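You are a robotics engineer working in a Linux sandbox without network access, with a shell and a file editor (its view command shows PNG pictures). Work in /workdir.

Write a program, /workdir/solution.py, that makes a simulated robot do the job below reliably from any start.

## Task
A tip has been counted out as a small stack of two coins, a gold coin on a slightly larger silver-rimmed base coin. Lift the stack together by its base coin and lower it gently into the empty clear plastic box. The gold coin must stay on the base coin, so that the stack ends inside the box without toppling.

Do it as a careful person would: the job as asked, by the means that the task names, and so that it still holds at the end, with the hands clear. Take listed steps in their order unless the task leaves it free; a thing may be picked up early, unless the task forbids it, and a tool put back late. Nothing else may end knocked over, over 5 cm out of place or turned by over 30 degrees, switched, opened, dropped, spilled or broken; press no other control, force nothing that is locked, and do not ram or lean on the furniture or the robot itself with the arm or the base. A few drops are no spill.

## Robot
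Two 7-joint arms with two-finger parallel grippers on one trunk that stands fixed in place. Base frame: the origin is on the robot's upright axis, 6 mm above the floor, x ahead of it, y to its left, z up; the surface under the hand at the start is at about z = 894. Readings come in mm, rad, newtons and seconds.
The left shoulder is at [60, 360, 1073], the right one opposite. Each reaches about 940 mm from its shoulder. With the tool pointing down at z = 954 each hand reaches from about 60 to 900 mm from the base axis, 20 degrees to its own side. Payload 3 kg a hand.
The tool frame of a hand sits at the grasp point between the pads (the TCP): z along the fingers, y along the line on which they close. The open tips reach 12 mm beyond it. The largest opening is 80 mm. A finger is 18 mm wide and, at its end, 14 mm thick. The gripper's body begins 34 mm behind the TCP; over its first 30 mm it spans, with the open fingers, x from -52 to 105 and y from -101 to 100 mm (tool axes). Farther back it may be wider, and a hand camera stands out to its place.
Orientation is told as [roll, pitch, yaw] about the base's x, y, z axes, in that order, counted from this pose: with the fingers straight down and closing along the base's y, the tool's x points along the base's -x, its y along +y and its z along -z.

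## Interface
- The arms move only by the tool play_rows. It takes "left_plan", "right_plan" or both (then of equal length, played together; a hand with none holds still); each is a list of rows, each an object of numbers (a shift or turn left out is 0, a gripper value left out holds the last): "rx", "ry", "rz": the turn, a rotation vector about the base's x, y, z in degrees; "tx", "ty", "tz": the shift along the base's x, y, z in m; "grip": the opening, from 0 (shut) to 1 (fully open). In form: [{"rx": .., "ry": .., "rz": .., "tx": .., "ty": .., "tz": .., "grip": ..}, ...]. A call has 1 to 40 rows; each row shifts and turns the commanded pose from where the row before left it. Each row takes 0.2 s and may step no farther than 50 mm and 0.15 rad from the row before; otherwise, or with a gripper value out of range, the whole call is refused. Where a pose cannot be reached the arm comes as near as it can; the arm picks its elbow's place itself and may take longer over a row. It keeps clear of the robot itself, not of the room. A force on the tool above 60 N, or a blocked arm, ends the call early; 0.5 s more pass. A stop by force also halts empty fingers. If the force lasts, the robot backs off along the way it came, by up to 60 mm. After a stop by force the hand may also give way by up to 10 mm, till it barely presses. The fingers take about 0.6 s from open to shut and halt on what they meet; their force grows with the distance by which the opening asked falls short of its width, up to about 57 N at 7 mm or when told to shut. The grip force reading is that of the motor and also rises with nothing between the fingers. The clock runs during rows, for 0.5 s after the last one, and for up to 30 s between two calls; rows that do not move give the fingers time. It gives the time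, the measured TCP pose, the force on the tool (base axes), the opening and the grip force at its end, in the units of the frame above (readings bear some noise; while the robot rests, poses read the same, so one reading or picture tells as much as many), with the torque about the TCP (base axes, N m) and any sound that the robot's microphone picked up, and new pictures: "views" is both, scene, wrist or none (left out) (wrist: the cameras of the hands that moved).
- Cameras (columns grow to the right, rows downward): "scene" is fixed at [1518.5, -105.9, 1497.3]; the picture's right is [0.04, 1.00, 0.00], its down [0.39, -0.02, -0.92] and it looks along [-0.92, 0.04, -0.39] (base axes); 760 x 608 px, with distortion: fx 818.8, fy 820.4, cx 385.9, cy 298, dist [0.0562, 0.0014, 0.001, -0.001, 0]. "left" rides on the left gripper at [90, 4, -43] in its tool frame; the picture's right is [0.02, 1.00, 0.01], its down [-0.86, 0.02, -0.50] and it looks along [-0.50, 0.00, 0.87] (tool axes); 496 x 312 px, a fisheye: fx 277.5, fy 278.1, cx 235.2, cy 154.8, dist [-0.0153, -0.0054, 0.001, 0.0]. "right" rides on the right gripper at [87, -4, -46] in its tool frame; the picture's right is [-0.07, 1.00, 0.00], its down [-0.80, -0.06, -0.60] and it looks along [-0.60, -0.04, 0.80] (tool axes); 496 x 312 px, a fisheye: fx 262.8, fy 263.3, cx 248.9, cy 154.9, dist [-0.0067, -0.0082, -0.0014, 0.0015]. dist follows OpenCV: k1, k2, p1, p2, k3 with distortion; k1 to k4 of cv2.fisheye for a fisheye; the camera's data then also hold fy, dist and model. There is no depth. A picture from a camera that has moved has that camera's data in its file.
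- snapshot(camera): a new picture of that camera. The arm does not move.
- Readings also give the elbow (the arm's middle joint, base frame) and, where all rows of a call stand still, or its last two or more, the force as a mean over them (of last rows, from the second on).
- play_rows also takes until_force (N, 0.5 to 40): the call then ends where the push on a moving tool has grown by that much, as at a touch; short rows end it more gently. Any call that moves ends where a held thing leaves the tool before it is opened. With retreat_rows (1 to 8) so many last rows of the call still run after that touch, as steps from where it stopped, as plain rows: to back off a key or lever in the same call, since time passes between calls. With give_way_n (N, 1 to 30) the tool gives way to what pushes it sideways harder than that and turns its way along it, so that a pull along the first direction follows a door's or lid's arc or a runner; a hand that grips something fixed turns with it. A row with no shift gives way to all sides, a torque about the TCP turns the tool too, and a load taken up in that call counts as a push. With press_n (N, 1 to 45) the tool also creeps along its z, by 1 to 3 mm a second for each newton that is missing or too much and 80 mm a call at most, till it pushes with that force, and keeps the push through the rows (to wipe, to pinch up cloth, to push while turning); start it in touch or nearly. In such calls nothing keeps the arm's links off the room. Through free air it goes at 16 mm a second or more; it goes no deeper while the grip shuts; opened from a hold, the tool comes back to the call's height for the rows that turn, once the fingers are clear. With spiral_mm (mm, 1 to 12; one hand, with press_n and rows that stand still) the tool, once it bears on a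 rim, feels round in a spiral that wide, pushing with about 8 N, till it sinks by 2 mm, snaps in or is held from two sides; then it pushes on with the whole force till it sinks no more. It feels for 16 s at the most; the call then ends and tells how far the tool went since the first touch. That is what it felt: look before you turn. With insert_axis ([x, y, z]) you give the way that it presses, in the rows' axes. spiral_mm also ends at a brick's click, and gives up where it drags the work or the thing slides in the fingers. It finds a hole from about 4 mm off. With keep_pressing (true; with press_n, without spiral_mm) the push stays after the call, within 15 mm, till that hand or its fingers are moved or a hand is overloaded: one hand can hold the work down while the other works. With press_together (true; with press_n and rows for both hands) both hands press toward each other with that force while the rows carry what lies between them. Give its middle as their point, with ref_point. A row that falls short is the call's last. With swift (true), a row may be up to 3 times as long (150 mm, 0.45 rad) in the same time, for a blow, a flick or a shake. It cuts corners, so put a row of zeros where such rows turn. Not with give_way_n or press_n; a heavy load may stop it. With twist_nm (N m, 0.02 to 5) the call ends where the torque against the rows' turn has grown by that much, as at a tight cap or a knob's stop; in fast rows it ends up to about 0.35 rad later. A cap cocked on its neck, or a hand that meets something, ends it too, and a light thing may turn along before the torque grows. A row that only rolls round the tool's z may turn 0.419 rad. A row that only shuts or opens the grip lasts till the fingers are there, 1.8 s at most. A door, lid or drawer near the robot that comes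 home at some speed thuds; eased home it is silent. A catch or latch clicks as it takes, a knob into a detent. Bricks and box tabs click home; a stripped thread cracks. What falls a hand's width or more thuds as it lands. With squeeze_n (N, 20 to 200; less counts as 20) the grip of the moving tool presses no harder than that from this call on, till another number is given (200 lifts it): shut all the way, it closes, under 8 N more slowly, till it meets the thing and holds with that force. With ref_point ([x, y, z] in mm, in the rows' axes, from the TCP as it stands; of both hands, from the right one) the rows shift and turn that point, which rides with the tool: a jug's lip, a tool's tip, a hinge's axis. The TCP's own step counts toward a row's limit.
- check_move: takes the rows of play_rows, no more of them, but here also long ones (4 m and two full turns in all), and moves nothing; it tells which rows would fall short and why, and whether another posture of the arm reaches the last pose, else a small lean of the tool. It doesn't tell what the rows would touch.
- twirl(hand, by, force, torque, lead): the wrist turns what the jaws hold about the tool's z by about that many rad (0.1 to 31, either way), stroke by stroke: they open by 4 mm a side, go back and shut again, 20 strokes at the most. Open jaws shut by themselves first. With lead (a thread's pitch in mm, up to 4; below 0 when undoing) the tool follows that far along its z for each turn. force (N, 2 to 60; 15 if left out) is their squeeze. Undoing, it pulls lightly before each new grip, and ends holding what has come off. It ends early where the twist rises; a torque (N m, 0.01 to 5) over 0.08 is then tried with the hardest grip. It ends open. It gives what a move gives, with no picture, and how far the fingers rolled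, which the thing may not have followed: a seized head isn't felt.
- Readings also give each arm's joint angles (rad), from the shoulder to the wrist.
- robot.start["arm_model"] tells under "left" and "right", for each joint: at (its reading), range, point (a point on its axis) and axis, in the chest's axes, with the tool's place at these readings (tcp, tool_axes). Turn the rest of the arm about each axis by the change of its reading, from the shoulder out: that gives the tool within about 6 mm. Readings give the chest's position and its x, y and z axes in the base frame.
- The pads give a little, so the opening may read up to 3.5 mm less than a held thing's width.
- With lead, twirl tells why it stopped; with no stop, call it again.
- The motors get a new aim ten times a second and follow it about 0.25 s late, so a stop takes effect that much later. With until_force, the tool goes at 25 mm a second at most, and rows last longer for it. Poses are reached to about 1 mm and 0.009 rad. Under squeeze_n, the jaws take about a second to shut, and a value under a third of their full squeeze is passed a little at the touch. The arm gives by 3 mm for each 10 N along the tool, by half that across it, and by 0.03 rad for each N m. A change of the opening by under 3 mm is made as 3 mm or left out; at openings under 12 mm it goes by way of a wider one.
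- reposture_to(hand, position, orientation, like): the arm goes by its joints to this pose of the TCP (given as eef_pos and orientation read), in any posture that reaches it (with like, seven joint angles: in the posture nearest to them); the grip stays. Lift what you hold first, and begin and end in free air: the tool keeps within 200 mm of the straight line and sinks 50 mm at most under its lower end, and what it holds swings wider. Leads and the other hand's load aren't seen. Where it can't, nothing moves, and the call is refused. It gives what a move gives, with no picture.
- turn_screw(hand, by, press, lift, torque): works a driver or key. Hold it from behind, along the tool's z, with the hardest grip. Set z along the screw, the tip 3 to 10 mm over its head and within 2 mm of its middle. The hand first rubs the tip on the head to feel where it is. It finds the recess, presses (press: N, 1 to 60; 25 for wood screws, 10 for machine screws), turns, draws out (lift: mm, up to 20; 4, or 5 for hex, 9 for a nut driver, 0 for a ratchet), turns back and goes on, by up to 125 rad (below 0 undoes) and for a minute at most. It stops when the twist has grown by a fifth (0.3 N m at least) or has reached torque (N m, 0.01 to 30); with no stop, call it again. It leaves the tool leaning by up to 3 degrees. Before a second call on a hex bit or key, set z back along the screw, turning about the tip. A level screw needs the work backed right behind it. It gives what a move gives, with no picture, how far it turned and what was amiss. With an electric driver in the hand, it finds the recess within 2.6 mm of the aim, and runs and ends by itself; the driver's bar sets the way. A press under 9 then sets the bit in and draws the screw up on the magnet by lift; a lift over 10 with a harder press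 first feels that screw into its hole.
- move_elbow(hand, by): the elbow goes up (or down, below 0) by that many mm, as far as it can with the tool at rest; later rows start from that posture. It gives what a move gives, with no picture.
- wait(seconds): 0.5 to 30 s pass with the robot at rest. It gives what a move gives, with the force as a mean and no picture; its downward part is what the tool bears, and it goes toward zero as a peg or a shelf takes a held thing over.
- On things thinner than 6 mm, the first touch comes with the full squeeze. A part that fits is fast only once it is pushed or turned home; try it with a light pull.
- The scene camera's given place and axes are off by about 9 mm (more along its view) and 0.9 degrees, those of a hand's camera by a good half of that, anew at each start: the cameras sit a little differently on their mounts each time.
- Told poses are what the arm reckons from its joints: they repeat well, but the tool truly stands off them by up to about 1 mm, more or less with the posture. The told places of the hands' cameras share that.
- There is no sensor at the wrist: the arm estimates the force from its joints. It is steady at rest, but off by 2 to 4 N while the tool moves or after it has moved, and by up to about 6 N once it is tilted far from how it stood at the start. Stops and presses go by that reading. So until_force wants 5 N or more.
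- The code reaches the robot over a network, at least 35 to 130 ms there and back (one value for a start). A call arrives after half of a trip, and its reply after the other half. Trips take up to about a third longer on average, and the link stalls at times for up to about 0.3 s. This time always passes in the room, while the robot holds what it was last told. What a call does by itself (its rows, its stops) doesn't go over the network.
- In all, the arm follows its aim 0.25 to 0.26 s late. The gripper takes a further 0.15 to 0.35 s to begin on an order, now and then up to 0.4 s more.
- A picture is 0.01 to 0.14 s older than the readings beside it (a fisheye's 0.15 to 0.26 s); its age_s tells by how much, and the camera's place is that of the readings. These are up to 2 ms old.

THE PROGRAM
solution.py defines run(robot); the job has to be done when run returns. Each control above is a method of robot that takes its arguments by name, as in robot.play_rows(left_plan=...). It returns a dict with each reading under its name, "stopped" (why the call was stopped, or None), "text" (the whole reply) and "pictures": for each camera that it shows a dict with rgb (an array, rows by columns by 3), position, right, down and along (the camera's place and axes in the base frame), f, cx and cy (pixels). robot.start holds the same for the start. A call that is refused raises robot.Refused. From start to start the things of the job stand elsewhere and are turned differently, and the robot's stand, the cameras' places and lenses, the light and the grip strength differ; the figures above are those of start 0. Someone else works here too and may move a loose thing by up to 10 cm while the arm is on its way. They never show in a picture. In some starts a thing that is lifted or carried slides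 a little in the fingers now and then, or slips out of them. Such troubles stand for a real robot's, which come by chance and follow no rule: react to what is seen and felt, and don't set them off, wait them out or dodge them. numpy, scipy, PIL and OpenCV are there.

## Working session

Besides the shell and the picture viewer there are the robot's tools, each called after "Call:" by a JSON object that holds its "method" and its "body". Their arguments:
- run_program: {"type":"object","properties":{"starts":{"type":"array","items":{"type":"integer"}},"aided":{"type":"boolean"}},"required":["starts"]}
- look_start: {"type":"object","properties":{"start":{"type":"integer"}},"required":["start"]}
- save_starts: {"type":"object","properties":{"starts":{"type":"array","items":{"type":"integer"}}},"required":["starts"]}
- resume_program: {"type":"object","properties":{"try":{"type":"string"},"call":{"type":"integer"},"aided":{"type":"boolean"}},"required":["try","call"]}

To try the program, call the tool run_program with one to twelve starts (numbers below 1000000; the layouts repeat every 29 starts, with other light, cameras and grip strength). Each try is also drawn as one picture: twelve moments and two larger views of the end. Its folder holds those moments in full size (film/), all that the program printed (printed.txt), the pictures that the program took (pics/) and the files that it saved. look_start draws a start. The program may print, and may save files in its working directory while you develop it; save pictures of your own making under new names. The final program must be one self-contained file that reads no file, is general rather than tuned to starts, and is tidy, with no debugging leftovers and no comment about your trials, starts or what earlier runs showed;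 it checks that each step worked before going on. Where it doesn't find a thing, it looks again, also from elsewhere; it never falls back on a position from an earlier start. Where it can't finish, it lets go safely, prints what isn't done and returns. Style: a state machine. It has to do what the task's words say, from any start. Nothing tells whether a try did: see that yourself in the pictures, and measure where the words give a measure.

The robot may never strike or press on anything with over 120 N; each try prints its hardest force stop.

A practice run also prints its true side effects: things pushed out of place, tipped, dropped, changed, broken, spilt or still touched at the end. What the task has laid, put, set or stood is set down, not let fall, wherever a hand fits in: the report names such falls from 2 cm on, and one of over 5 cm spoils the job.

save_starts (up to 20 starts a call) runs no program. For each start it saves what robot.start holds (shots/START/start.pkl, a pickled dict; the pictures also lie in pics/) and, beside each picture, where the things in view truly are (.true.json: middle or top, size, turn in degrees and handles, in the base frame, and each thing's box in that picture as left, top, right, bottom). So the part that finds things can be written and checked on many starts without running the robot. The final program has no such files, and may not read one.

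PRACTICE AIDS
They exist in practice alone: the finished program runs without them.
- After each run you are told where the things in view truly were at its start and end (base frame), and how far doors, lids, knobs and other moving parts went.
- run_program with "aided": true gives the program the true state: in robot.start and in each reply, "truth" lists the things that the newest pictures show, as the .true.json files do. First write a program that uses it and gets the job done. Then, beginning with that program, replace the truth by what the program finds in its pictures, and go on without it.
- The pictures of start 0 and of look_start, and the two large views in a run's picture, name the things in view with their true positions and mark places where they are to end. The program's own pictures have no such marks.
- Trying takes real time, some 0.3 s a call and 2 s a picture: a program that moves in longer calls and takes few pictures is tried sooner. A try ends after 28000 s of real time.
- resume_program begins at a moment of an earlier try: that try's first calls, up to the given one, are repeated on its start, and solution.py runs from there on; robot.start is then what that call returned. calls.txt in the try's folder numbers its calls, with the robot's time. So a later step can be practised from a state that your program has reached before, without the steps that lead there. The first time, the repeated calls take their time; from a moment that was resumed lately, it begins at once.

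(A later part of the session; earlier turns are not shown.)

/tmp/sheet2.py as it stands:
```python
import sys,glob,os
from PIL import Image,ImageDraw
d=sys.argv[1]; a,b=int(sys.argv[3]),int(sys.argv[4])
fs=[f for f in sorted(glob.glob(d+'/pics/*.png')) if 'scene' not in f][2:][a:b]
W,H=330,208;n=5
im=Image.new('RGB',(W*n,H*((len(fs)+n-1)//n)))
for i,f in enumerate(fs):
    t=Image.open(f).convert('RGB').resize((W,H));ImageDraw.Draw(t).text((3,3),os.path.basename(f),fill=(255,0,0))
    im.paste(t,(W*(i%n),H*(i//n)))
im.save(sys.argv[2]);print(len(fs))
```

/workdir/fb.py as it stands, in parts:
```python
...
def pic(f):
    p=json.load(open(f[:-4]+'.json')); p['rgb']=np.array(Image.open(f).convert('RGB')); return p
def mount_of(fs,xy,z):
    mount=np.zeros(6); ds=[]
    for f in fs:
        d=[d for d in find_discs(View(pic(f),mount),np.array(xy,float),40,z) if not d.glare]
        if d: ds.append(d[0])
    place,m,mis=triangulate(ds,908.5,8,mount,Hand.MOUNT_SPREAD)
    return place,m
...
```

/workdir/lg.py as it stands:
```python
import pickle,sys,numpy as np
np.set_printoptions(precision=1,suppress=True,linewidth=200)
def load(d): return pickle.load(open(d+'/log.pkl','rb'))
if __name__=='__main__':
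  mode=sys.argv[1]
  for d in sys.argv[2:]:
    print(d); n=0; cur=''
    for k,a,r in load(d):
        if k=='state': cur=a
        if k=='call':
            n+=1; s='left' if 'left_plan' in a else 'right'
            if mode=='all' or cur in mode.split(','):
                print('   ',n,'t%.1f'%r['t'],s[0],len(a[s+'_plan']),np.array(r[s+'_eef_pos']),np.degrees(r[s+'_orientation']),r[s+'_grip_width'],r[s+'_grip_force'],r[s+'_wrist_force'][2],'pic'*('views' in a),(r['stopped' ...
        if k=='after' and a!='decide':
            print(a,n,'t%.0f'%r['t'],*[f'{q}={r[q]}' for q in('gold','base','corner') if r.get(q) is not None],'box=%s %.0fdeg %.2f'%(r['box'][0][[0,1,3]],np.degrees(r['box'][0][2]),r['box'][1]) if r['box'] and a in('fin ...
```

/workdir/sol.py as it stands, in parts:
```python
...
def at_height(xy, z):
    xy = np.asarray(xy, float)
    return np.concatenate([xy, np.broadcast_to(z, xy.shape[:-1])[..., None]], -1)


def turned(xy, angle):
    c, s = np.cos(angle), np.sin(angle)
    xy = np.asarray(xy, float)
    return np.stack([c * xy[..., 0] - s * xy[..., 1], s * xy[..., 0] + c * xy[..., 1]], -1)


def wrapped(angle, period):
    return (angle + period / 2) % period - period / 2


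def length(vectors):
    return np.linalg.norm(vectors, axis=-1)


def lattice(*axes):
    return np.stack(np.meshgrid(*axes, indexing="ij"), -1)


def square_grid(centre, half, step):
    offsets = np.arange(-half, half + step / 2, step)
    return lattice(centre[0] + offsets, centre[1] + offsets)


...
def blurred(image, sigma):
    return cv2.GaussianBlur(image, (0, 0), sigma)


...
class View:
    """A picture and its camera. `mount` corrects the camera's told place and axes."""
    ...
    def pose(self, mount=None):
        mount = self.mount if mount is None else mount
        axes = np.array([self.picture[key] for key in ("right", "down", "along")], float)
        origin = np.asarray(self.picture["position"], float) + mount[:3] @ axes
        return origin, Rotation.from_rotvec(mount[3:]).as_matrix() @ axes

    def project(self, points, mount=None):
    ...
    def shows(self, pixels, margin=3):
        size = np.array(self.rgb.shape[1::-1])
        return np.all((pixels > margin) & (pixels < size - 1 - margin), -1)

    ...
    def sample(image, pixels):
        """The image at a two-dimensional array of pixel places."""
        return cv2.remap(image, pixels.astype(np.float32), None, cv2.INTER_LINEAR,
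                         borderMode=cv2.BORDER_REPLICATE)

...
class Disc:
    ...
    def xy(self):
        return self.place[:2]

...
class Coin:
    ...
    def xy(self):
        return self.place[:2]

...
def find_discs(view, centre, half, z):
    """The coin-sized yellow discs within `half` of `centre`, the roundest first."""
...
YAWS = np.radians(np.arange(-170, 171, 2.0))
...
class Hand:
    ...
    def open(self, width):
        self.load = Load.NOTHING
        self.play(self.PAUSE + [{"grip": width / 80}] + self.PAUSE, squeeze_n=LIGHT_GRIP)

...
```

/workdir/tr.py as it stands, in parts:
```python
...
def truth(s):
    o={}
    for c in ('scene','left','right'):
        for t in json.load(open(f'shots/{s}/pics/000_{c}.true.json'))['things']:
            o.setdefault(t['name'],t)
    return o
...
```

View /tmp/s.png

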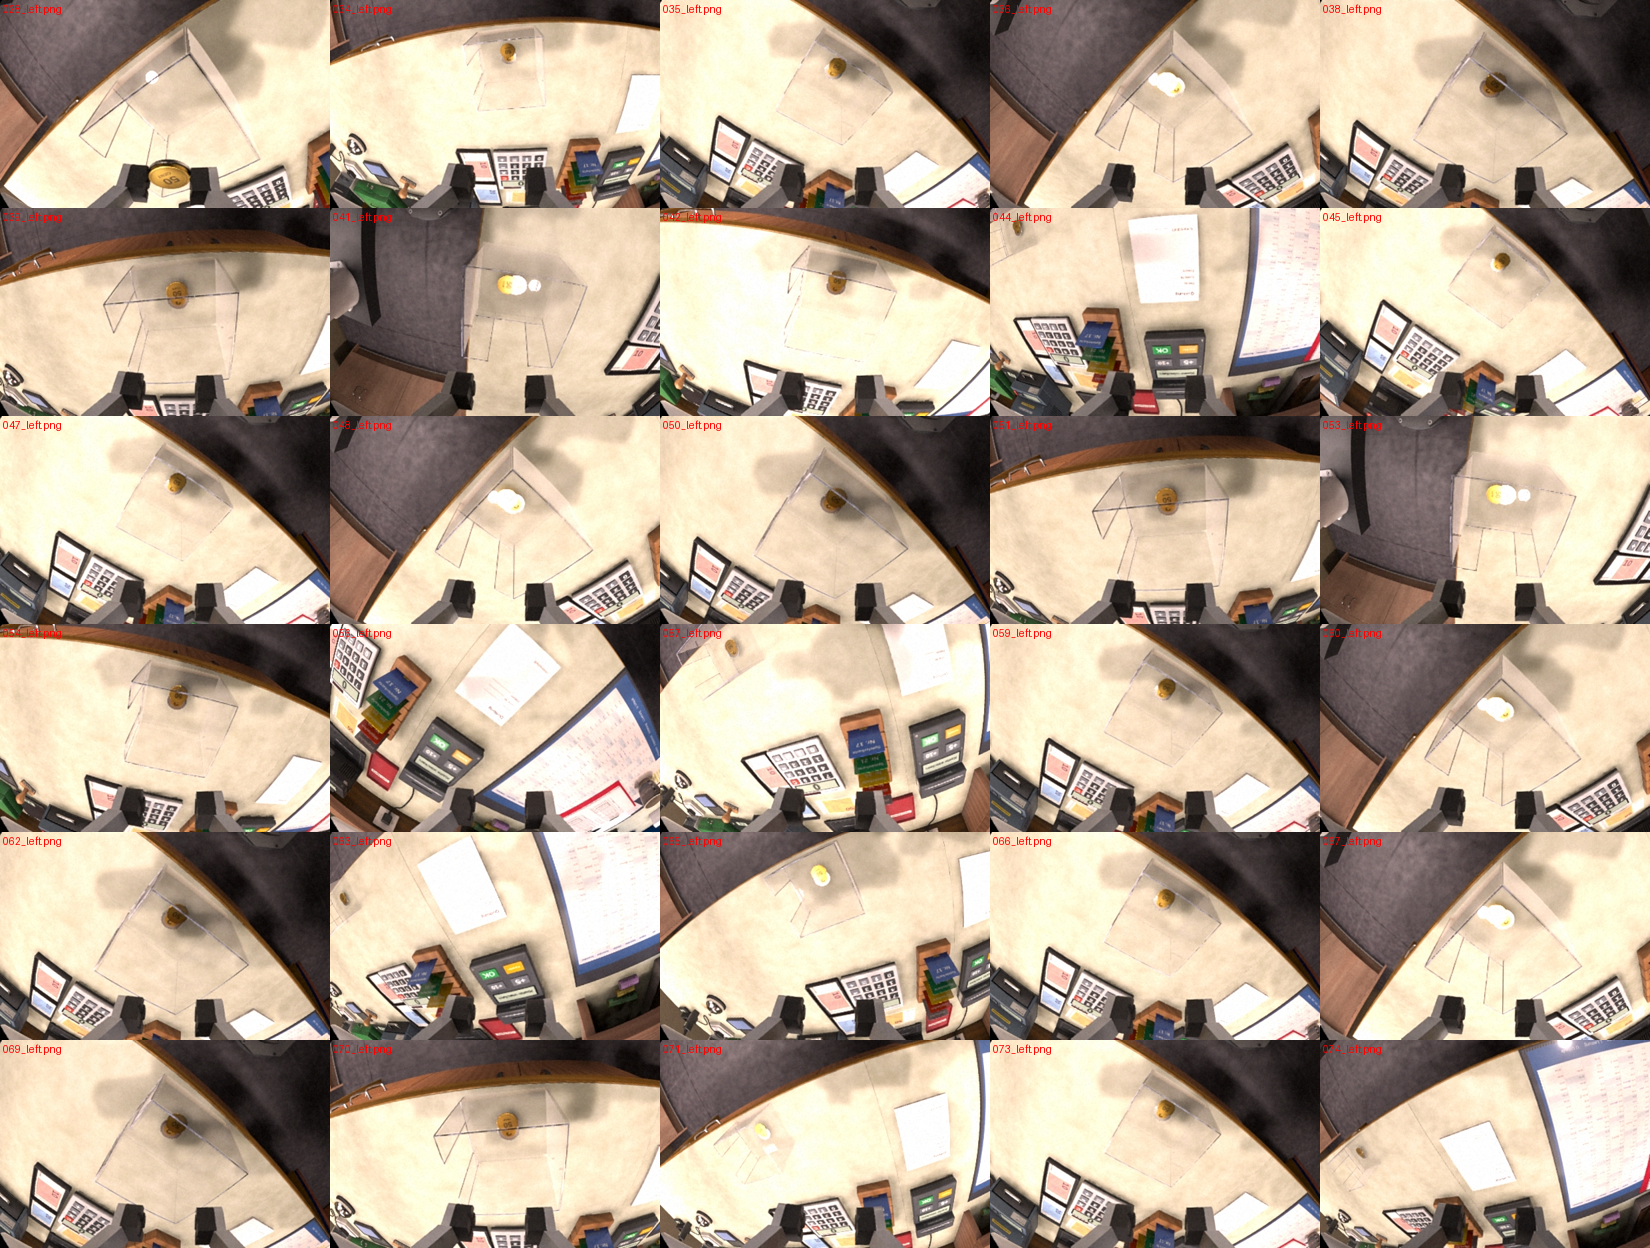

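View /workdir/runs/060_start215/film.png

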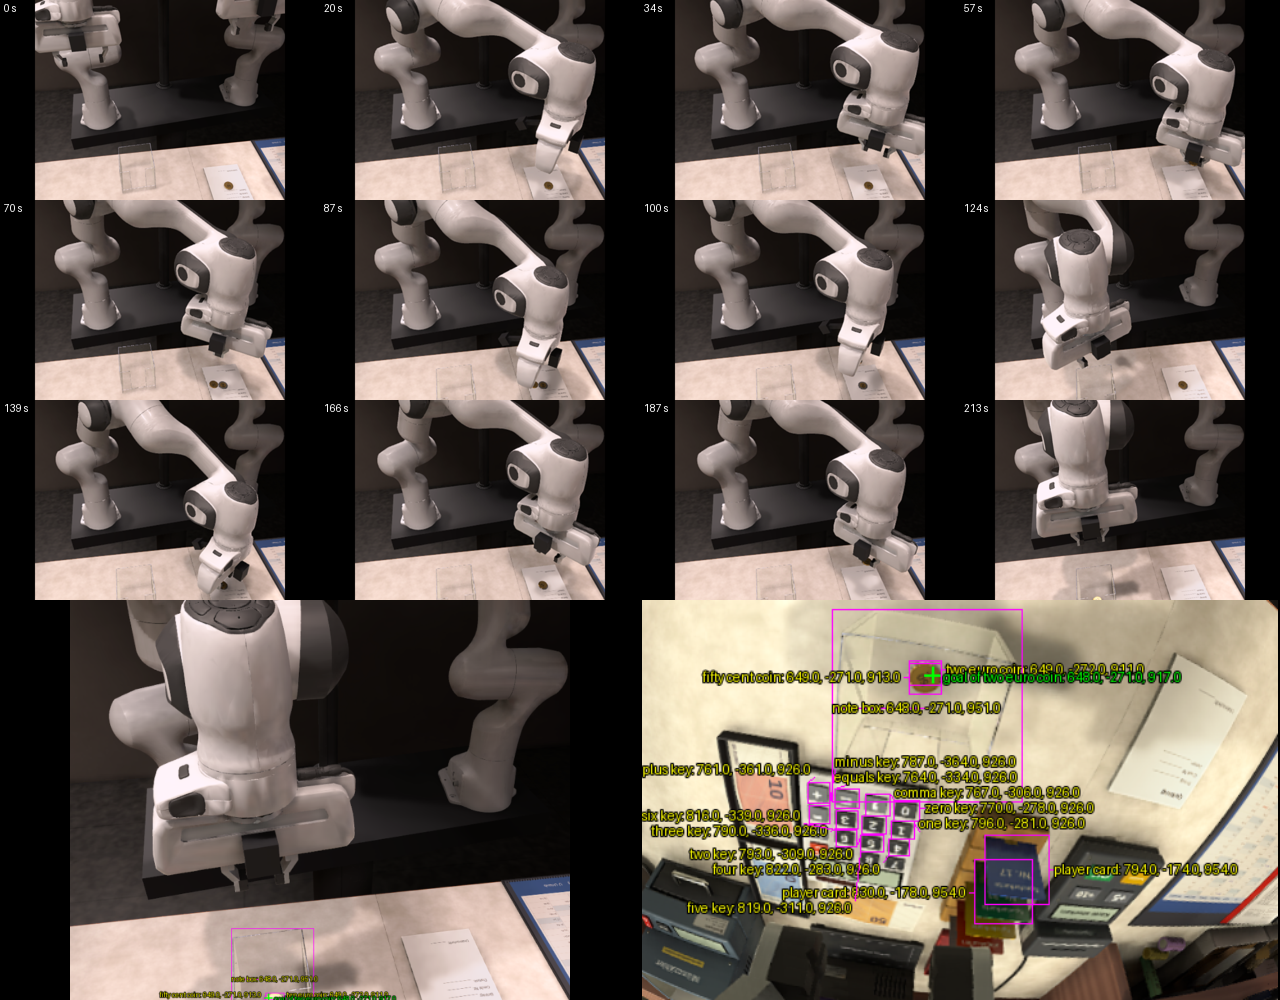

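View /workdir/runs/060_start222/film.png

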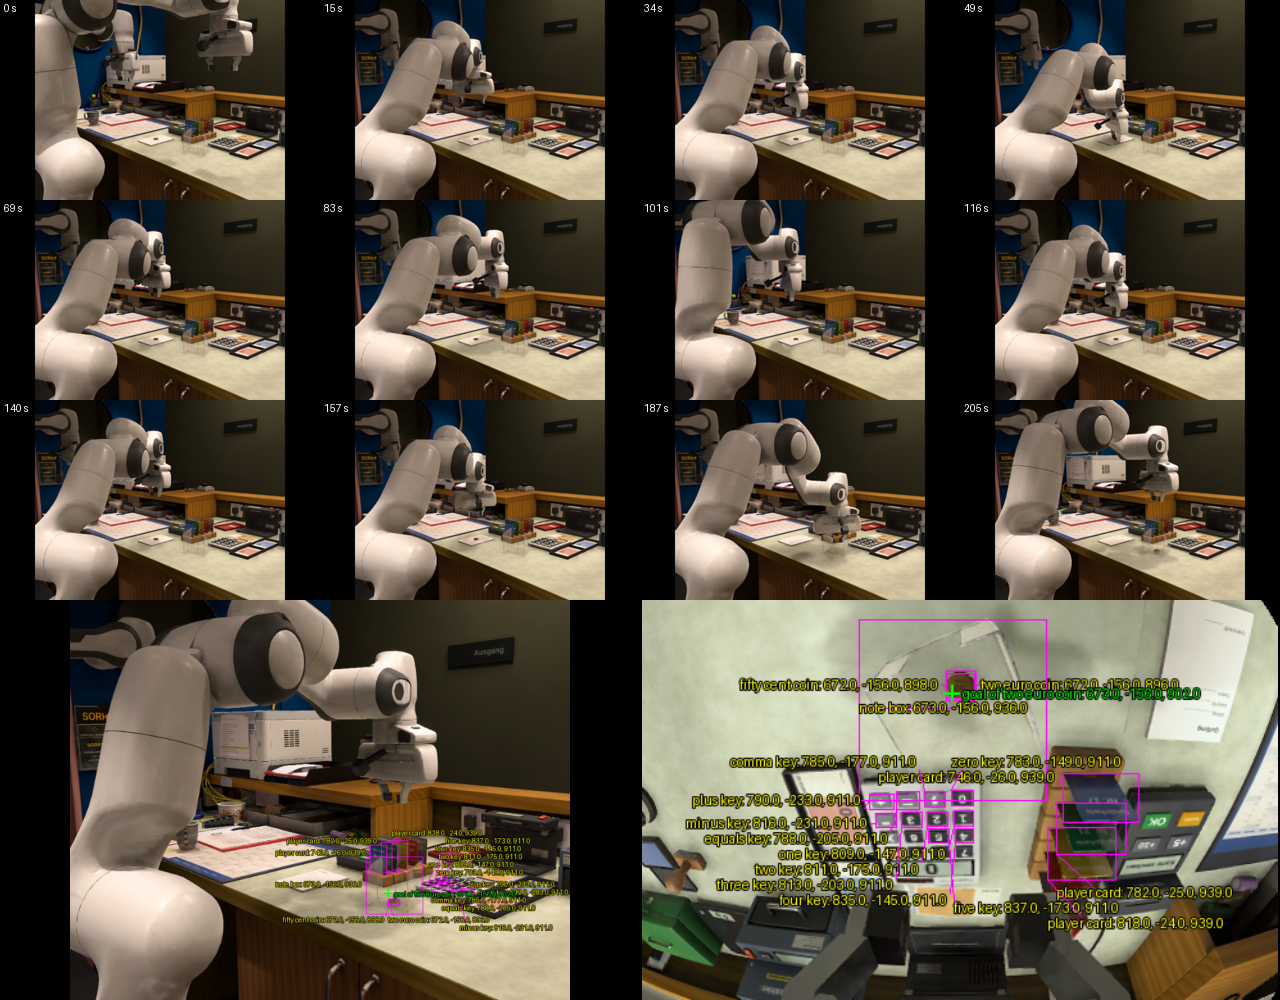

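```bash
cd /workdir; cat > fc.py <<'E'
from fb import *
d='runs/060_start220'
fs=[f for f in sorted(glob.glob(d+'/pics/*.png')) if '000_' not in f]
print([f[-12:-4] for f in fs[:12]])
v=View(pic(fs[1])); p=np.array(v.picture['position']); print(p)
ds=find_discs(v,p[:2],200,905); print([(x.xy,x.radius) for x in ds])
place,m=mount_of(fs[:4]+fs[6:9],ds[0].xy,908); print(place,m)
for f in fs[10:25]:
    v=View(pic(f),m); p=np.array(v.picture['position'])
    print(f[-12:],[(x.xy.round(1).tolist(),round(x.radius,1),round(x.roundness,2),bool(x.glare),round(float(x.level),2)) for x in find_discs(v,p[:2]+[60,0],150,place[2]-4)])
from PIL import ImageDraw
T=[]
for f in fs[10:22]:
    v=View(pic(f),m)
    if not T: xy=find_discs(v,np.array(v.picture['position'])[:2]+[60,0],150,place[2]-4)[0].xy
    px=v.project(at_height(square_grid(xy,30,0.25),place[2]-4))
    rgb=v.sample(v.rgb,px); y=v.sample(v.tones,px)[...,1]
    T.append(np.vstack([rgb,np.repeat(np.clip(y*200,0,255)[...,None],3,2)]))
Image.fromarray(np.vstack([np.hstack(T[:6]),np.hstack(T[6:])]).astype(np.uint8)).save('/tmp/c.png')
E
python3 fc.py; python3 /tmp/sheet2.py runs/060_start222 /tmp/s.png 6 36
```

```text
['003_left', '004_left', '005_left', '007_left', '008_left', '010_left', '015_left', '018_left', '020_left', '028_left', '034_left', '035_left']
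[ 587.6   93.  1137.1]
[(array([659.  , 146.85]), np.float64(11.248848229880844))]
[658.12 149.87 905.44] [ 2.91  1.3  -1.49  0.    0.    0.  ]
034_left.png [([555.7, -158.2], np.float64(11.5), np.float64(0.79), False, 0.55)]
035_left.png [([555.6, -157.7], np.float64(11.5), np.float64(0.79), False, 0.55)]
036_left.png []
038_left.png [([563.3, -157.9], np.float64(9.4), np.float64(0.54), False, 0.65)]
039_left.png [([555.6, -158.4], np.float64(11.7), np.float64(0.67), True, 0.53)]
041_left.png [([554.4, -158.8], np.float64(12.6), np.float64(0.58), True, 0.38)]
042_left.png [([563.9, -156.4], np.float64(9.3), np.float64(0.56), False, 0.59)]
044_left.png []
045_left.png [([555.9, -157.2], np.float64(11.3), np.float64(0.77), False, 0.56)]
047_left.png [([556.2, -157.4], np.float64(11.5), np.float64(0.79), False, 0.54)]
048_left.png []
050_left.png [([565.2, -156.8], np.float64(8.0), np.float64(0.54), False, 0.66)]
051_left.png [([555.4, -158.3], np.float64(11.7), np.float64(0.69), True, 0.53)]
053_left.png [([550.9, -158.6], np.float64(9.2), np.float64(0.5), True, 0.35)]
054_left.png [([564.8, -156.5], np.float64(8.8), np.float64(0.6), False, 0.59)]
30
```

View /tmp/c.png

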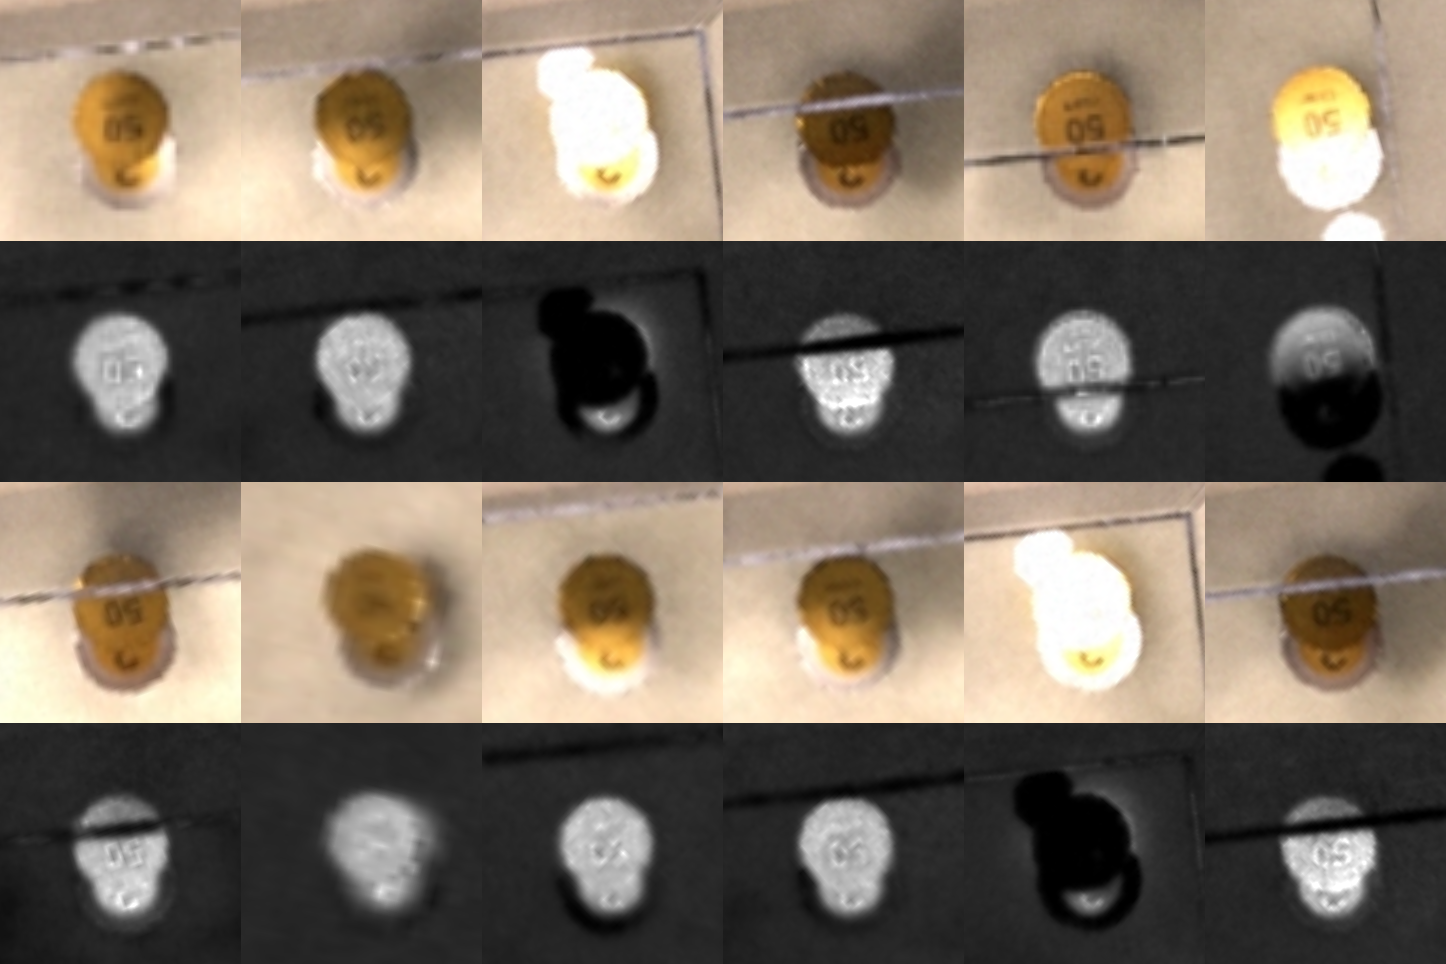

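View /tmp/s.png

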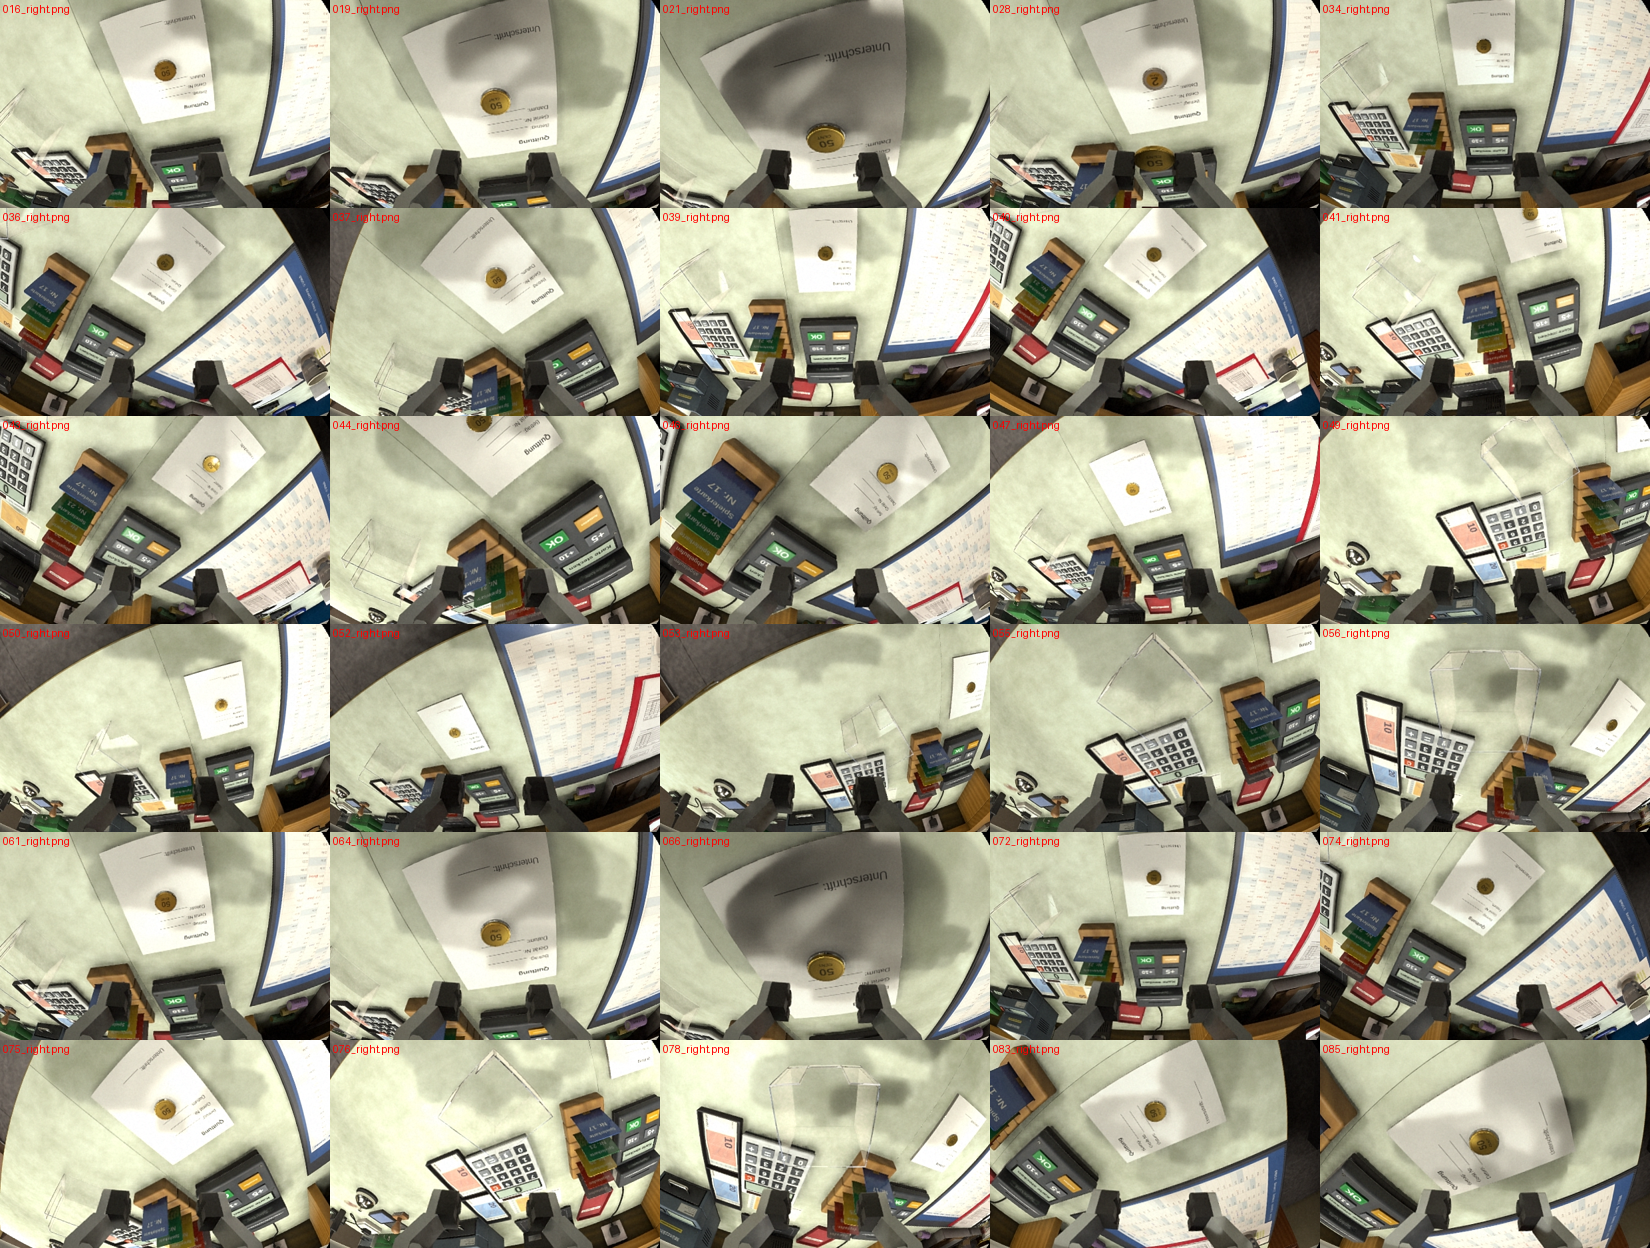

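```bash
cd /workdir; cat tr.py; python3 - <<'E'
from tr import truth
for s in range(0,29,3):
    t=truth(s); print(s,t.get('receipt pad'),t.get('fifty cent coin'))
E
cat replay.py; ls runs/*/log.pkl | wc -l; ls shots | tr '\n' ' '; ls runs | grep -c 05[4-9]
```

```text
import json,pickle,sys
def truth(s):
    o={}
    for c in ('scene','left','right'):
        for t in json.load(open(f'shots/{s}/pics/000_{c}.true.json'))['things']:
            o.setdefault(t['name'],t)
    return o
if __name__=='__main__':
  for s in range(40):
    o=truth(s); d=pickle.load(open(f'shots/{s}/start.pkl','rb'))
    f=lambda n:(f"{n[:4]} {o[n]['centre']} {o[n]['size']} {o[n]['yaw']} {o[n]['foot_top_z']}".replace('.0','') if n in o else 'none')
    print(s,f('two euro coin'),f('fifty cent coin')[20:],f('note box'),f('receipt pad'))
  for s in range(40):
    o=truth(s); d=pickle.load(open(f'shots/{s}/start.pkl','rb'))
    print(s,d['left_eef_pos'],d['right_eef_pos'],d['left_orientation'],d['pictures']['scene']['position'],d['pictures']['scene']['along'],d['pictures']['scene']['f'],d['chest position'],[n for n in o if 'key' not in n and n not in('two euro coin','fifty cent coin','note box','receipt pad','player card','ten euro banknote')])
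0 {'name': 'receipt pad', 'centre': [656.0, 89.0, 897.0], 'size': [105.0, 148.0, 6.0], 'yaw': -93.0, 'tilt': 0, 'foot_top_z': [894.0, 900.0], 'box': [464, 451, 567, 528]} {'name': 'fifty cent coin', 'centre': [656.0, 89.0, 903.0], 'size': [24.0, 24.0, 2.0], 'yaw': -93.0, 'tilt': 0, 'foot_top_z': [902.0, 905.0], 'box': [502, 476, 522, 489]}
3 {'name': 'receipt pad', 'centre': [639.0, 101.0, 897.0], 'size': [105.0, 148.0, 6.0], 'yaw': -85.0, 'tilt': 0, 'foot_top_z': [894.0, 900.0], 'box': [392, 459, 516, 605]} {'name': 'fifty cent coin', 'centre': [639.0, 101.0, 903.0], 'size': [24.0, 24.0, 2.0], 'yaw': -85.0, 'tilt': 0, 'foot_top_z': [902.0, 904.0], 'box': [439, 514, 462, 536]}
6 {'name': 'receipt pad', 'centre': [640.0, 45.0, 908.0], 'size': [105.0, 148.0, 6.0], 'yaw': -92.0, 'tilt': 0, 'foot_top_z': [905.0, 911.0], 'box': [470, 442, 635, 602]} {'name': 'fifty cent coin', 'centre': [640.0, 45.0, 915.0], 'size': [24.0, 24.0, 2.0], 'yaw': -92.0, 'tilt': 0, 'foot_top_z': [913.0, 916.0], 'box': [536, 501, 561, 524]}
9 None None
12 {'name': 'receipt pad', 'centre': [665.0, -17.0, 910.0], 'size': [105.0, 148.0, 6.0], 'yaw': -96.0, 'tilt': 0, 'foot_top_z': [907.0, 913.0], 'box': [446, 455, 537, 540]} {'name': 'fifty cent coin', 'centre': [665.0, -17.0, 916.0], 'size': [24.0, 24.0, 2.0], 'yaw': -96.0, 'tilt': 0, 'foot_top_z': [915.0, 917.0], 'box': [483, 483, 502, 497]}
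15 {'name': 'receipt pad', 'centre': [622.0, 108.0, 912.0], 'size': [105.0, 148.0, 6.0], 'yaw': -85.0, 'tilt': 0, 'foot_top_z': [909.0, 915.0], 'box': [503, 459, 689, 603]} {'name': 'fifty cent coin', 'centre': [622.0, 108.0, 918.0], 'size': [24.0, 24.0, 2.0], 'yaw': -85.0, 'tilt': 0, 'foot_top_z': [917.0, 920.0], 'box': [578, 509, 604, 530]}
18 {'name': 'receipt pad', 'centre': [630.0, 98.0, 904.0], 'size': [105.0, 148.0, 6.0], 'yaw': -90.0, 'tilt': 0, 'foot_top_z': [901.0, 907.0], 'box': [343, 430, 444, 559]} {'name': 'fifty cent coin', 'centre': [630.0, 98.0, 911.0], 'size': [24.0, 24.0, 2.0], 'yaw': -90.0, 'tilt': 0, 'foot_top_z': [910.0, 912.0], 'box': [386, 478, 406, 499]}
21 {'name': 'receipt pad', 'centre': [693.0, 90.0, 902.0], 'size': [105.0, 148.0, 6.0], 'yaw': -90.0, 'tilt': 0, 'foot_top_z': [899.0, 905.0], 'box': [429, 497, 586, 613]} {'name': 'fifty cent coin', 'centre': [693.0, 90.0, 909.0], 'size': [24.0, 24.0, 2.0], 'yaw': -90.0, 'tilt': 0, 'foot_top_z': [907.0, 910.0], 'box': [484, 532, 513, 551]}
24 {'name': 'receipt pad', 'centre': [630.0, 54.0, 909.0], 'size': [105.0, 148.0, 6.0], 'yaw': -95.0, 'tilt': 0, 'foot_top_z': [906.0, 912.0], 'box': [408, 458, 496, 550]} {'name': 'fifty cent coin', 'centre': [630.0, 54.0, 915.0], 'size': [24.0, 24.0, 2.0], 'yaw': -95.0, 'tilt': 0, 'foot_top_z': [914.0, 916.0], 'box': [444, 490, 464, 504]}
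27 {'name': 'receipt pad', 'centre': [684.0, 74.0, 894.0], 'size': [105.0, 148.0, 6.0], 'yaw': -90.0, 'tilt': 0, 'foot_top_z': [891.0, 897.0], 'box': [503, 473, 664, 610]} {'name': 'fifty cent coin', 'centre': [684.0, 74.0, 901.0], 'size': [24.0, 24.0, 2.0], 'yaw': -90.0, 'tilt': 0, 'foot_top_z': [899.0, 902.0], 'box': [563, 518, 592, 541]}
import pickle,sys,numpy as np
from lg import load
import sol
np.set_printoptions(precision=1,suppress=True,linewidth=200)
class Stop(BaseException): pass
class R:
    class Refused(Exception): pass
    def __init__(s,d,upto=None):
        L=load(d); s.start=L[0][2]; s.calls=[r for k,_,r in L if k=='call'][:upto]; s.n=0
    def play_rows(s,**k):
        if s.n>=len(s.calls): raise Stop
        s.n+=1; return s.calls[s.n-1]
def job(d,until):
    j=sol.Job(R(d))
    def stop(): raise Stop
    setattr(j,until,stop)
    try: j.run()
    except Stop: pass
    return j
if __name__=='__main__':
  for d in sys.argv[1:]:
    j=job(d,'carry'); b=j.box
    c=sol.crowding(j.views,b.xy,b.rim-10); g=sol.finger_gaps(b,b.xy)
    idx=[i for i in range(1,len(g)-1) if g[i]>=g[i-1] and g[i]>g[i+1] and g[i]>4]
    print(d,b.xy,[(int(np.degrees(sol.YAWS[i])),round(float(g[i]),1),round(float(c[i]),1)) for i in idx])
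95
0 1 10 11 12 13 14 15 16 17 18 19 2 20 21 22 23 24 25 26 27 28 29 3 30 31 32 33 34 35 36 37 38 39 4 5 6 7 8 9 54
```

```bash
cd /workdir; cat > fd.py <<'E'
from fb import *
from tr import truth
import pickle,os
def cases():
    if os.path.exists('fd.pkl'): return pickle.load(open('fd.pkl','rb'))
    out=[]
    for d in sorted(glob.glob('runs/05[5-9]_*')+glob.glob('runs/060_*')):
        s=int(d.split('start')[1]); p=truth(s%29).get('receipt pad')
        if not p: continue
        fs=[f for f in sorted(glob.glob(d+'/pics/*.png')) if '000_' not in f]
        try: place,m=mount_of(fs[:4],p['centre'][:2],p['centre'][2]+7)
        except Exception as e: continue
        if length(place[:2]-p['centre'][:2])>8: continue
        out.append((d,fs[:3],place,m,np.radians(p['yaw']+90)))
    pickle.dump(out,open('fd.pkl','wb')); return out
def pad_gap(pts,c,yaw):
    l=np.abs(turned(pts-c,-yaw))-(74,52.5)
    return length(np.maximum(l,0))+np.minimum(l.max(-1),0)
FOOT=lattice(np.linspace(-9,9,5),np.r_[np.linspace(-34,-12,8),np.linspace(12,34,8)]).reshape(-1,2)
def asym(views,place,hw=13,ch=(0,1,0),thr=0.0,far=40,sig=1.0):
    spots=lattice(np.arange(-hw,hw+1,2.),np.arange(16,far+1,2.)).reshape(-1,2)
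    off=at_height(turned(spots,YAWS[:,None]),0.)
    d=np.mean([(v.sample(blurred(v.tones,sig),v.project(place+off))-v.sample(blurred(v.tones,sig),v.project(place-off)))@np.array(ch) for v in views],0)
    return np.clip(np.abs(d)-thr,0,0.1).mean(1)
def edge(views,place,ch=(0,1,0)):
    pts=lattice(np.arange(-38,39,1.),np.arange(-44,45,4.)).reshape(-1,2)
    off=at_height(turned(pts,YAWS[:,None]),0.)
    y=np.mean([v.sample(v.tones,v.project(place+off))@np.array(ch) for v in views],0)
    y=np.clip(y-np.median(y),-.15,.15).reshape(len(YAWS),77,-1).mean(-1)
    return -np.abs(y[:,3:]-y[:,:-3]).max(1)
M={'a13':asym,'a13t':lambda v,p:asym(v,p,thr=.03),'a17':lambda v,p:asym(v,p,17),'a13f':lambda v,p:asym(v,p,far=50),'a11':lambda v,p:asym(v,p,11),'a13b':lambda v,p:asym(v,p,ch=(-.2,1,-.5)),'a13r':lambda v,p:asym(v,p,ch=(0,1,-1))}
if __name__=='__main__':
    from collections import defaultdict
    R=defaultdict(list); S=defaultdict(list)
    C=cases(); print(len(C)); rng=np.random.default_rng(0)
    for d,fs,place,m,py in C:
        views=[View(pic(f),m) for f in fs]
        for g in (12.5,16,22,28):
            for loc in [(a,-52.5-g) for a in (-60,-20,30,70)]+[(74+g,-30)]:
                xy=place[:2]+turned(loc,py); p=at_height(xy,place[2]-8)
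                if not all(v.shows(v.project(p+at_height(square_grid((0,0),35,35),0.))).all() for v in views): continue
                ok=pad_gap(xy+turned(FOOT,YAWS[:,None]),place[:2],py).min(1)>0.5
                other=np.abs(YAWS)+3.5*(np.abs(wrapped(YAWS-rng.uniform(0,3),np.pi/2))>0.2)
                for k,f in M.items():
                    c=f(views,p); S[k].append(np.ptp(c))
                    R[k,g].append([ok[c.argmin()]]+[ok[(w*c+other).argmin()] for w in (150,400,800)])
    for k in M: print(k,np.percentile(S[k],[5,50]).round(3),*[np.mean(R[k,g],0) for g in (12.5,16,22,28)],len(R[k,16]))
E
time python3 fd.py
```

```text
59
a13 [0.01 0.05] [0.7  0.38 0.57 0.61] [0.98 0.7  0.89 0.95] [0.98 0.84 0.92 0.96] [0.99 0.9  0.93 0.96] 172
a13t [0.   0.03] [0.75 0.34 0.49 0.59] [0.95 0.59 0.76 0.86] [0.95 0.68 0.8  0.86] [0.94 0.84 0.9  0.91] 172
a17 [0.01 0.04] [0.34 0.28 0.34 0.36] [0.99 0.65 0.83 0.92] [0.97 0.86 0.93 0.97] [0.99 0.88 0.93 0.95] 172
a13f [0.01 0.05] [0.77 0.44 0.61 0.67] [0.98 0.7  0.88 0.94] [0.98 0.81 0.93 0.97] [0.99 0.92 0.97 0.98] 172
a11 [0.01 0.05] [0.9  0.53 0.74 0.82] [0.97 0.69 0.87 0.94] [0.96 0.81 0.92 0.94] [0.99 0.89 0.93 0.97] 172
a13b [0.02 0.06] [0.71 0.48 0.61 0.68] [0.98 0.74 0.92 0.95] [0.96 0.86 0.96 0.96] [0.98 0.9  0.95 0.98] 172
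a13r [0.01 0.04] [0.72 0.38 0.55 0.64] [0.96 0.65 0.83 0.92] [0.95 0.75 0.87 0.91] [0.97 0.91 0.94 0.93] 172
real	1m8.402s
user	1m6.997s
sys	0m0.996s
```

```bash
cd /workdir; cat > fd2.py <<'E'
from fd import *
from collections import defaultdict
def un(views,place,hw=10,far=48,ch=(0,1,0),clip=0.1,blur=1):
    spots=lattice(np.arange(-hw,hw+1,2.),np.arange(16,far+1,2.)).reshape(-1,2)
    off=at_height(turned(spots,YAWS[:,None]),0.)
    T=[(blurred(v.tones,blur) if blur else v.tones)@np.array(ch,np.float32) for v in views]
    d=np.mean([v.sample(t,v.project(place+off))-v.sample(t,v.project(place-off)) for v,t in zip(views,T)],0)
    c=np.minimum(np.abs(d),clip).mean(1)
    return c/np.ptp(c)
M={'y':un,'y0':lambda v,p:un(v,p,blur=0),'yb':lambda v,p:un(v,p,ch=(-.2,1,0)),'y11':lambda v,p:un(v,p,hw=11),'y40':lambda v,p:un(v,p,far=40),'none':lambda v,p:0*YAWS}
K={'cos2':lambda d:3*np.cos(d)**2,'n6':lambda d:6*np.cos(d)**40,'mix':lambda d:3*np.cos(d)**2+6*np.cos(d)**100,'lin':lambda d:6/(1+np.abs(wrapped(d,np.pi))/0.2),'lin2':lambda d:1/(0.1+np.abs(np.sin(d)))}
R=defaultdict(list); rng=np.random.default_rng(0)
for d,fs,place,m,py in cases():
    views=[View(pic(f),m) for f in fs]
    for g in (12.5,16,24):
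        for loc in [(a,-52.5-g) for a in (-60,-20,30,70)]+[(74+g,-30)]:
            xy=place[:2]+turned(loc,py); p=at_height(xy,place[2]-8)
            if not all(v.shows(v.project(p+at_height(square_grid((0,0),35,35),0.))).all() for v in views): continue
            ok=pad_gap(xy+turned(FOOT,YAWS[:,None]),place[:2],py).min(1)>0.5
            other=np.abs(YAWS)+3.5*(np.abs(wrapped(YAWS-rng.uniform(0,3),np.pi/2))>0.2)
            for k,f in M.items():
                c=f(views,p)
                for kk,ker in K.items():
                    tried=[]
                    while len(tried)<12:
                        i=(other+40*c*bool(tried)+sum(ker(YAWS-t) for t in tried)).argmin(); tried.append(YAWS[i])
                        if ok[i]: break
                    R[k,kk,g].append(len(tried))
for k in M:
    for kk in K: print(k,kk,*['| %.1f >3 %.2f fail %.2f'%(np.mean(R[k,kk,g]),np.mean(np.array(R[k,kk,g])>3),np.mean(np.array(R[k,kk,g])>11)) for g in (12.5,16,24)])
E
time python3 fd2.py
```

```text
y cos2 | 2.7 >3 0.10 fail 0.06 | 2.1 >3 0.05 fail 0.02 | 1.9 >3 0.02 fail 0.02
y n6 | 2.2 >3 0.05 fail 0.02 | 2.0 >3 0.02 fail 0.01 | 1.8 >3 0.01 fail 0.01
y mix | 2.1 >3 0.04 fail 0.01 | 2.0 >3 0.02 fail 0.01 | 1.8 >3 0.01 fail 0.01
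y lin | 2.1 >3 0.05 fail 0.01 | 2.0 >3 0.02 fail 0.01 | 1.8 >3 0.02 fail 0.01
y lin2 | 2.1 >3 0.03 fail 0.01 | 2.0 >3 0.02 fail 0.01 | 1.8 >3 0.01 fail 0.01
y0 cos2 | 2.7 >3 0.09 fail 0.06 | 2.1 >3 0.05 fail 0.02 | 1.9 >3 0.02 fail 0.02
y0 n6 | 2.3 >3 0.06 fail 0.02 | 2.0 >3 0.02 fail 0.01 | 1.8 >3 0.01 fail 0.01
y0 mix | 2.1 >3 0.04 fail 0.00 | 2.0 >3 0.01 fail 0.01 | 1.8 >3 0.01 fail 0.01
y0 lin | 2.1 >3 0.04 fail 0.01 | 2.0 >3 0.02 fail 0.01 | 1.8 >3 0.01 fail 0.01
y0 lin2 | 2.1 >3 0.03 fail 0.01 | 2.0 >3 0.02 fail 0.01 | 1.8 >3 0.01 fail 0.01
yb cos2 | 2.8 >3 0.10 fail 0.08 | 2.1 >3 0.05 fail 0.02 | 2.1 >3 0.05 fail 0.02
yb n6 | 2.2 >3 0.06 fail 0.01 | 1.9 >3 0.02 fail 0.01 | 1.8 >3 0.01 fail 0.01
yb mix | 2.1 >3 0.05 fail 0.01 | 1.9 >3 0.01 fail 0.00 | 1.8 >3 0.01 fail 0.00
yb lin | 2.2 >3 0.05 fail 0.01 | 1.9 >3 0.02 fail 0.01 | 1.9 >3 0.02 fail 0.01
yb lin2 | 2.1 >3 0.04 fail 0.01 | 1.9 >3 0.01 fail 0.01 | 1.8 >3 0.02 fail 0.01
y11 cos2 | 2.9 >3 0.12 fail 0.09 | 2.0 >3 0.03 fail 0.01 | 1.9 >3 0.02 fail 0.02
y11 n6 | 2.3 >3 0.07 fail 0.01 | 2.0 >3 0.02 fail 0.01 | 1.8 >3 0.01 fail 0.01
y11 mix | 2.1 >3 0.06 fail 0.00 | 1.9 >3 0.02 fail 0.00 | 1.8 >3 0.01 fail 0.01
y11 lin | 2.2 >3 0.05 fail 0.01 | 2.0 >3 0.02 fail 0.01 | 1.8 >3 0.01 fail 0.01
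y11 lin2 | 2.1 >3 0.05 fail 0.01 | 1.9 >3 0.02 fail 0.01 | 1.8 >3 0.01 fail 0.01
y40 cos2 | 2.9 >3 0.12 fail 0.09 | 2.3 >3 0.07 fail 0.05 | 2.0 >3 0.03 fail 0.02
y40 n6 | 2.3 >3 0.05 fail 0.02 | 2.0 >3 0.03 fail 0.01 | 1.8 >3 0.02 fail 0.01
y40 mix | 2.1 >3 0.05 fail 0.01 | 2.1 >3 0.03 fail 0.01 | 1.8 >3 0.01 fail 0.01
y40 lin | 2.2 >3 0.05 fail 0.01 | 2.1 >3 0.03 fail 0.01 | 1.8 >3 0.02 fail 0.01
y40 lin2 | 2.1 >3 0.03 fail 0.01 | 2.0 >3 0.03 fail 0.01 | 1.8 >3 0.01 fail 0.01
none cos2 | 9.0 >3 0.72 fail 0.71 | 6.8 >3 0.50 fail 0.50 | 3.5 >3 0.17 fail 0.17
none n6 | 6.3 >3 0.77 fail 0.19 | 4.0 >3 0.63 fail 0.00 | 2.6 >3 0.25 fail 0.00
none mix | 6.5 >3 0.71 fail 0.21 | 4.5 >3 0.48 fail 0.05 | 2.5 >3 0.17 fail 0.00
none lin | 6.9 >3 0.79 fail 0.24 | 4.8 >3 0.64 fail 0.08 | 2.5 >3 0.25 fail 0.00
none lin2 | 6.5 >3 0.79 fail 0.14 | 4.3 >3 0.64 fail 0.00 | 2.4 >3 0.25 fail 0.00
real	0m26.730s
user	0m26.698s
sys	0m0.112s
```

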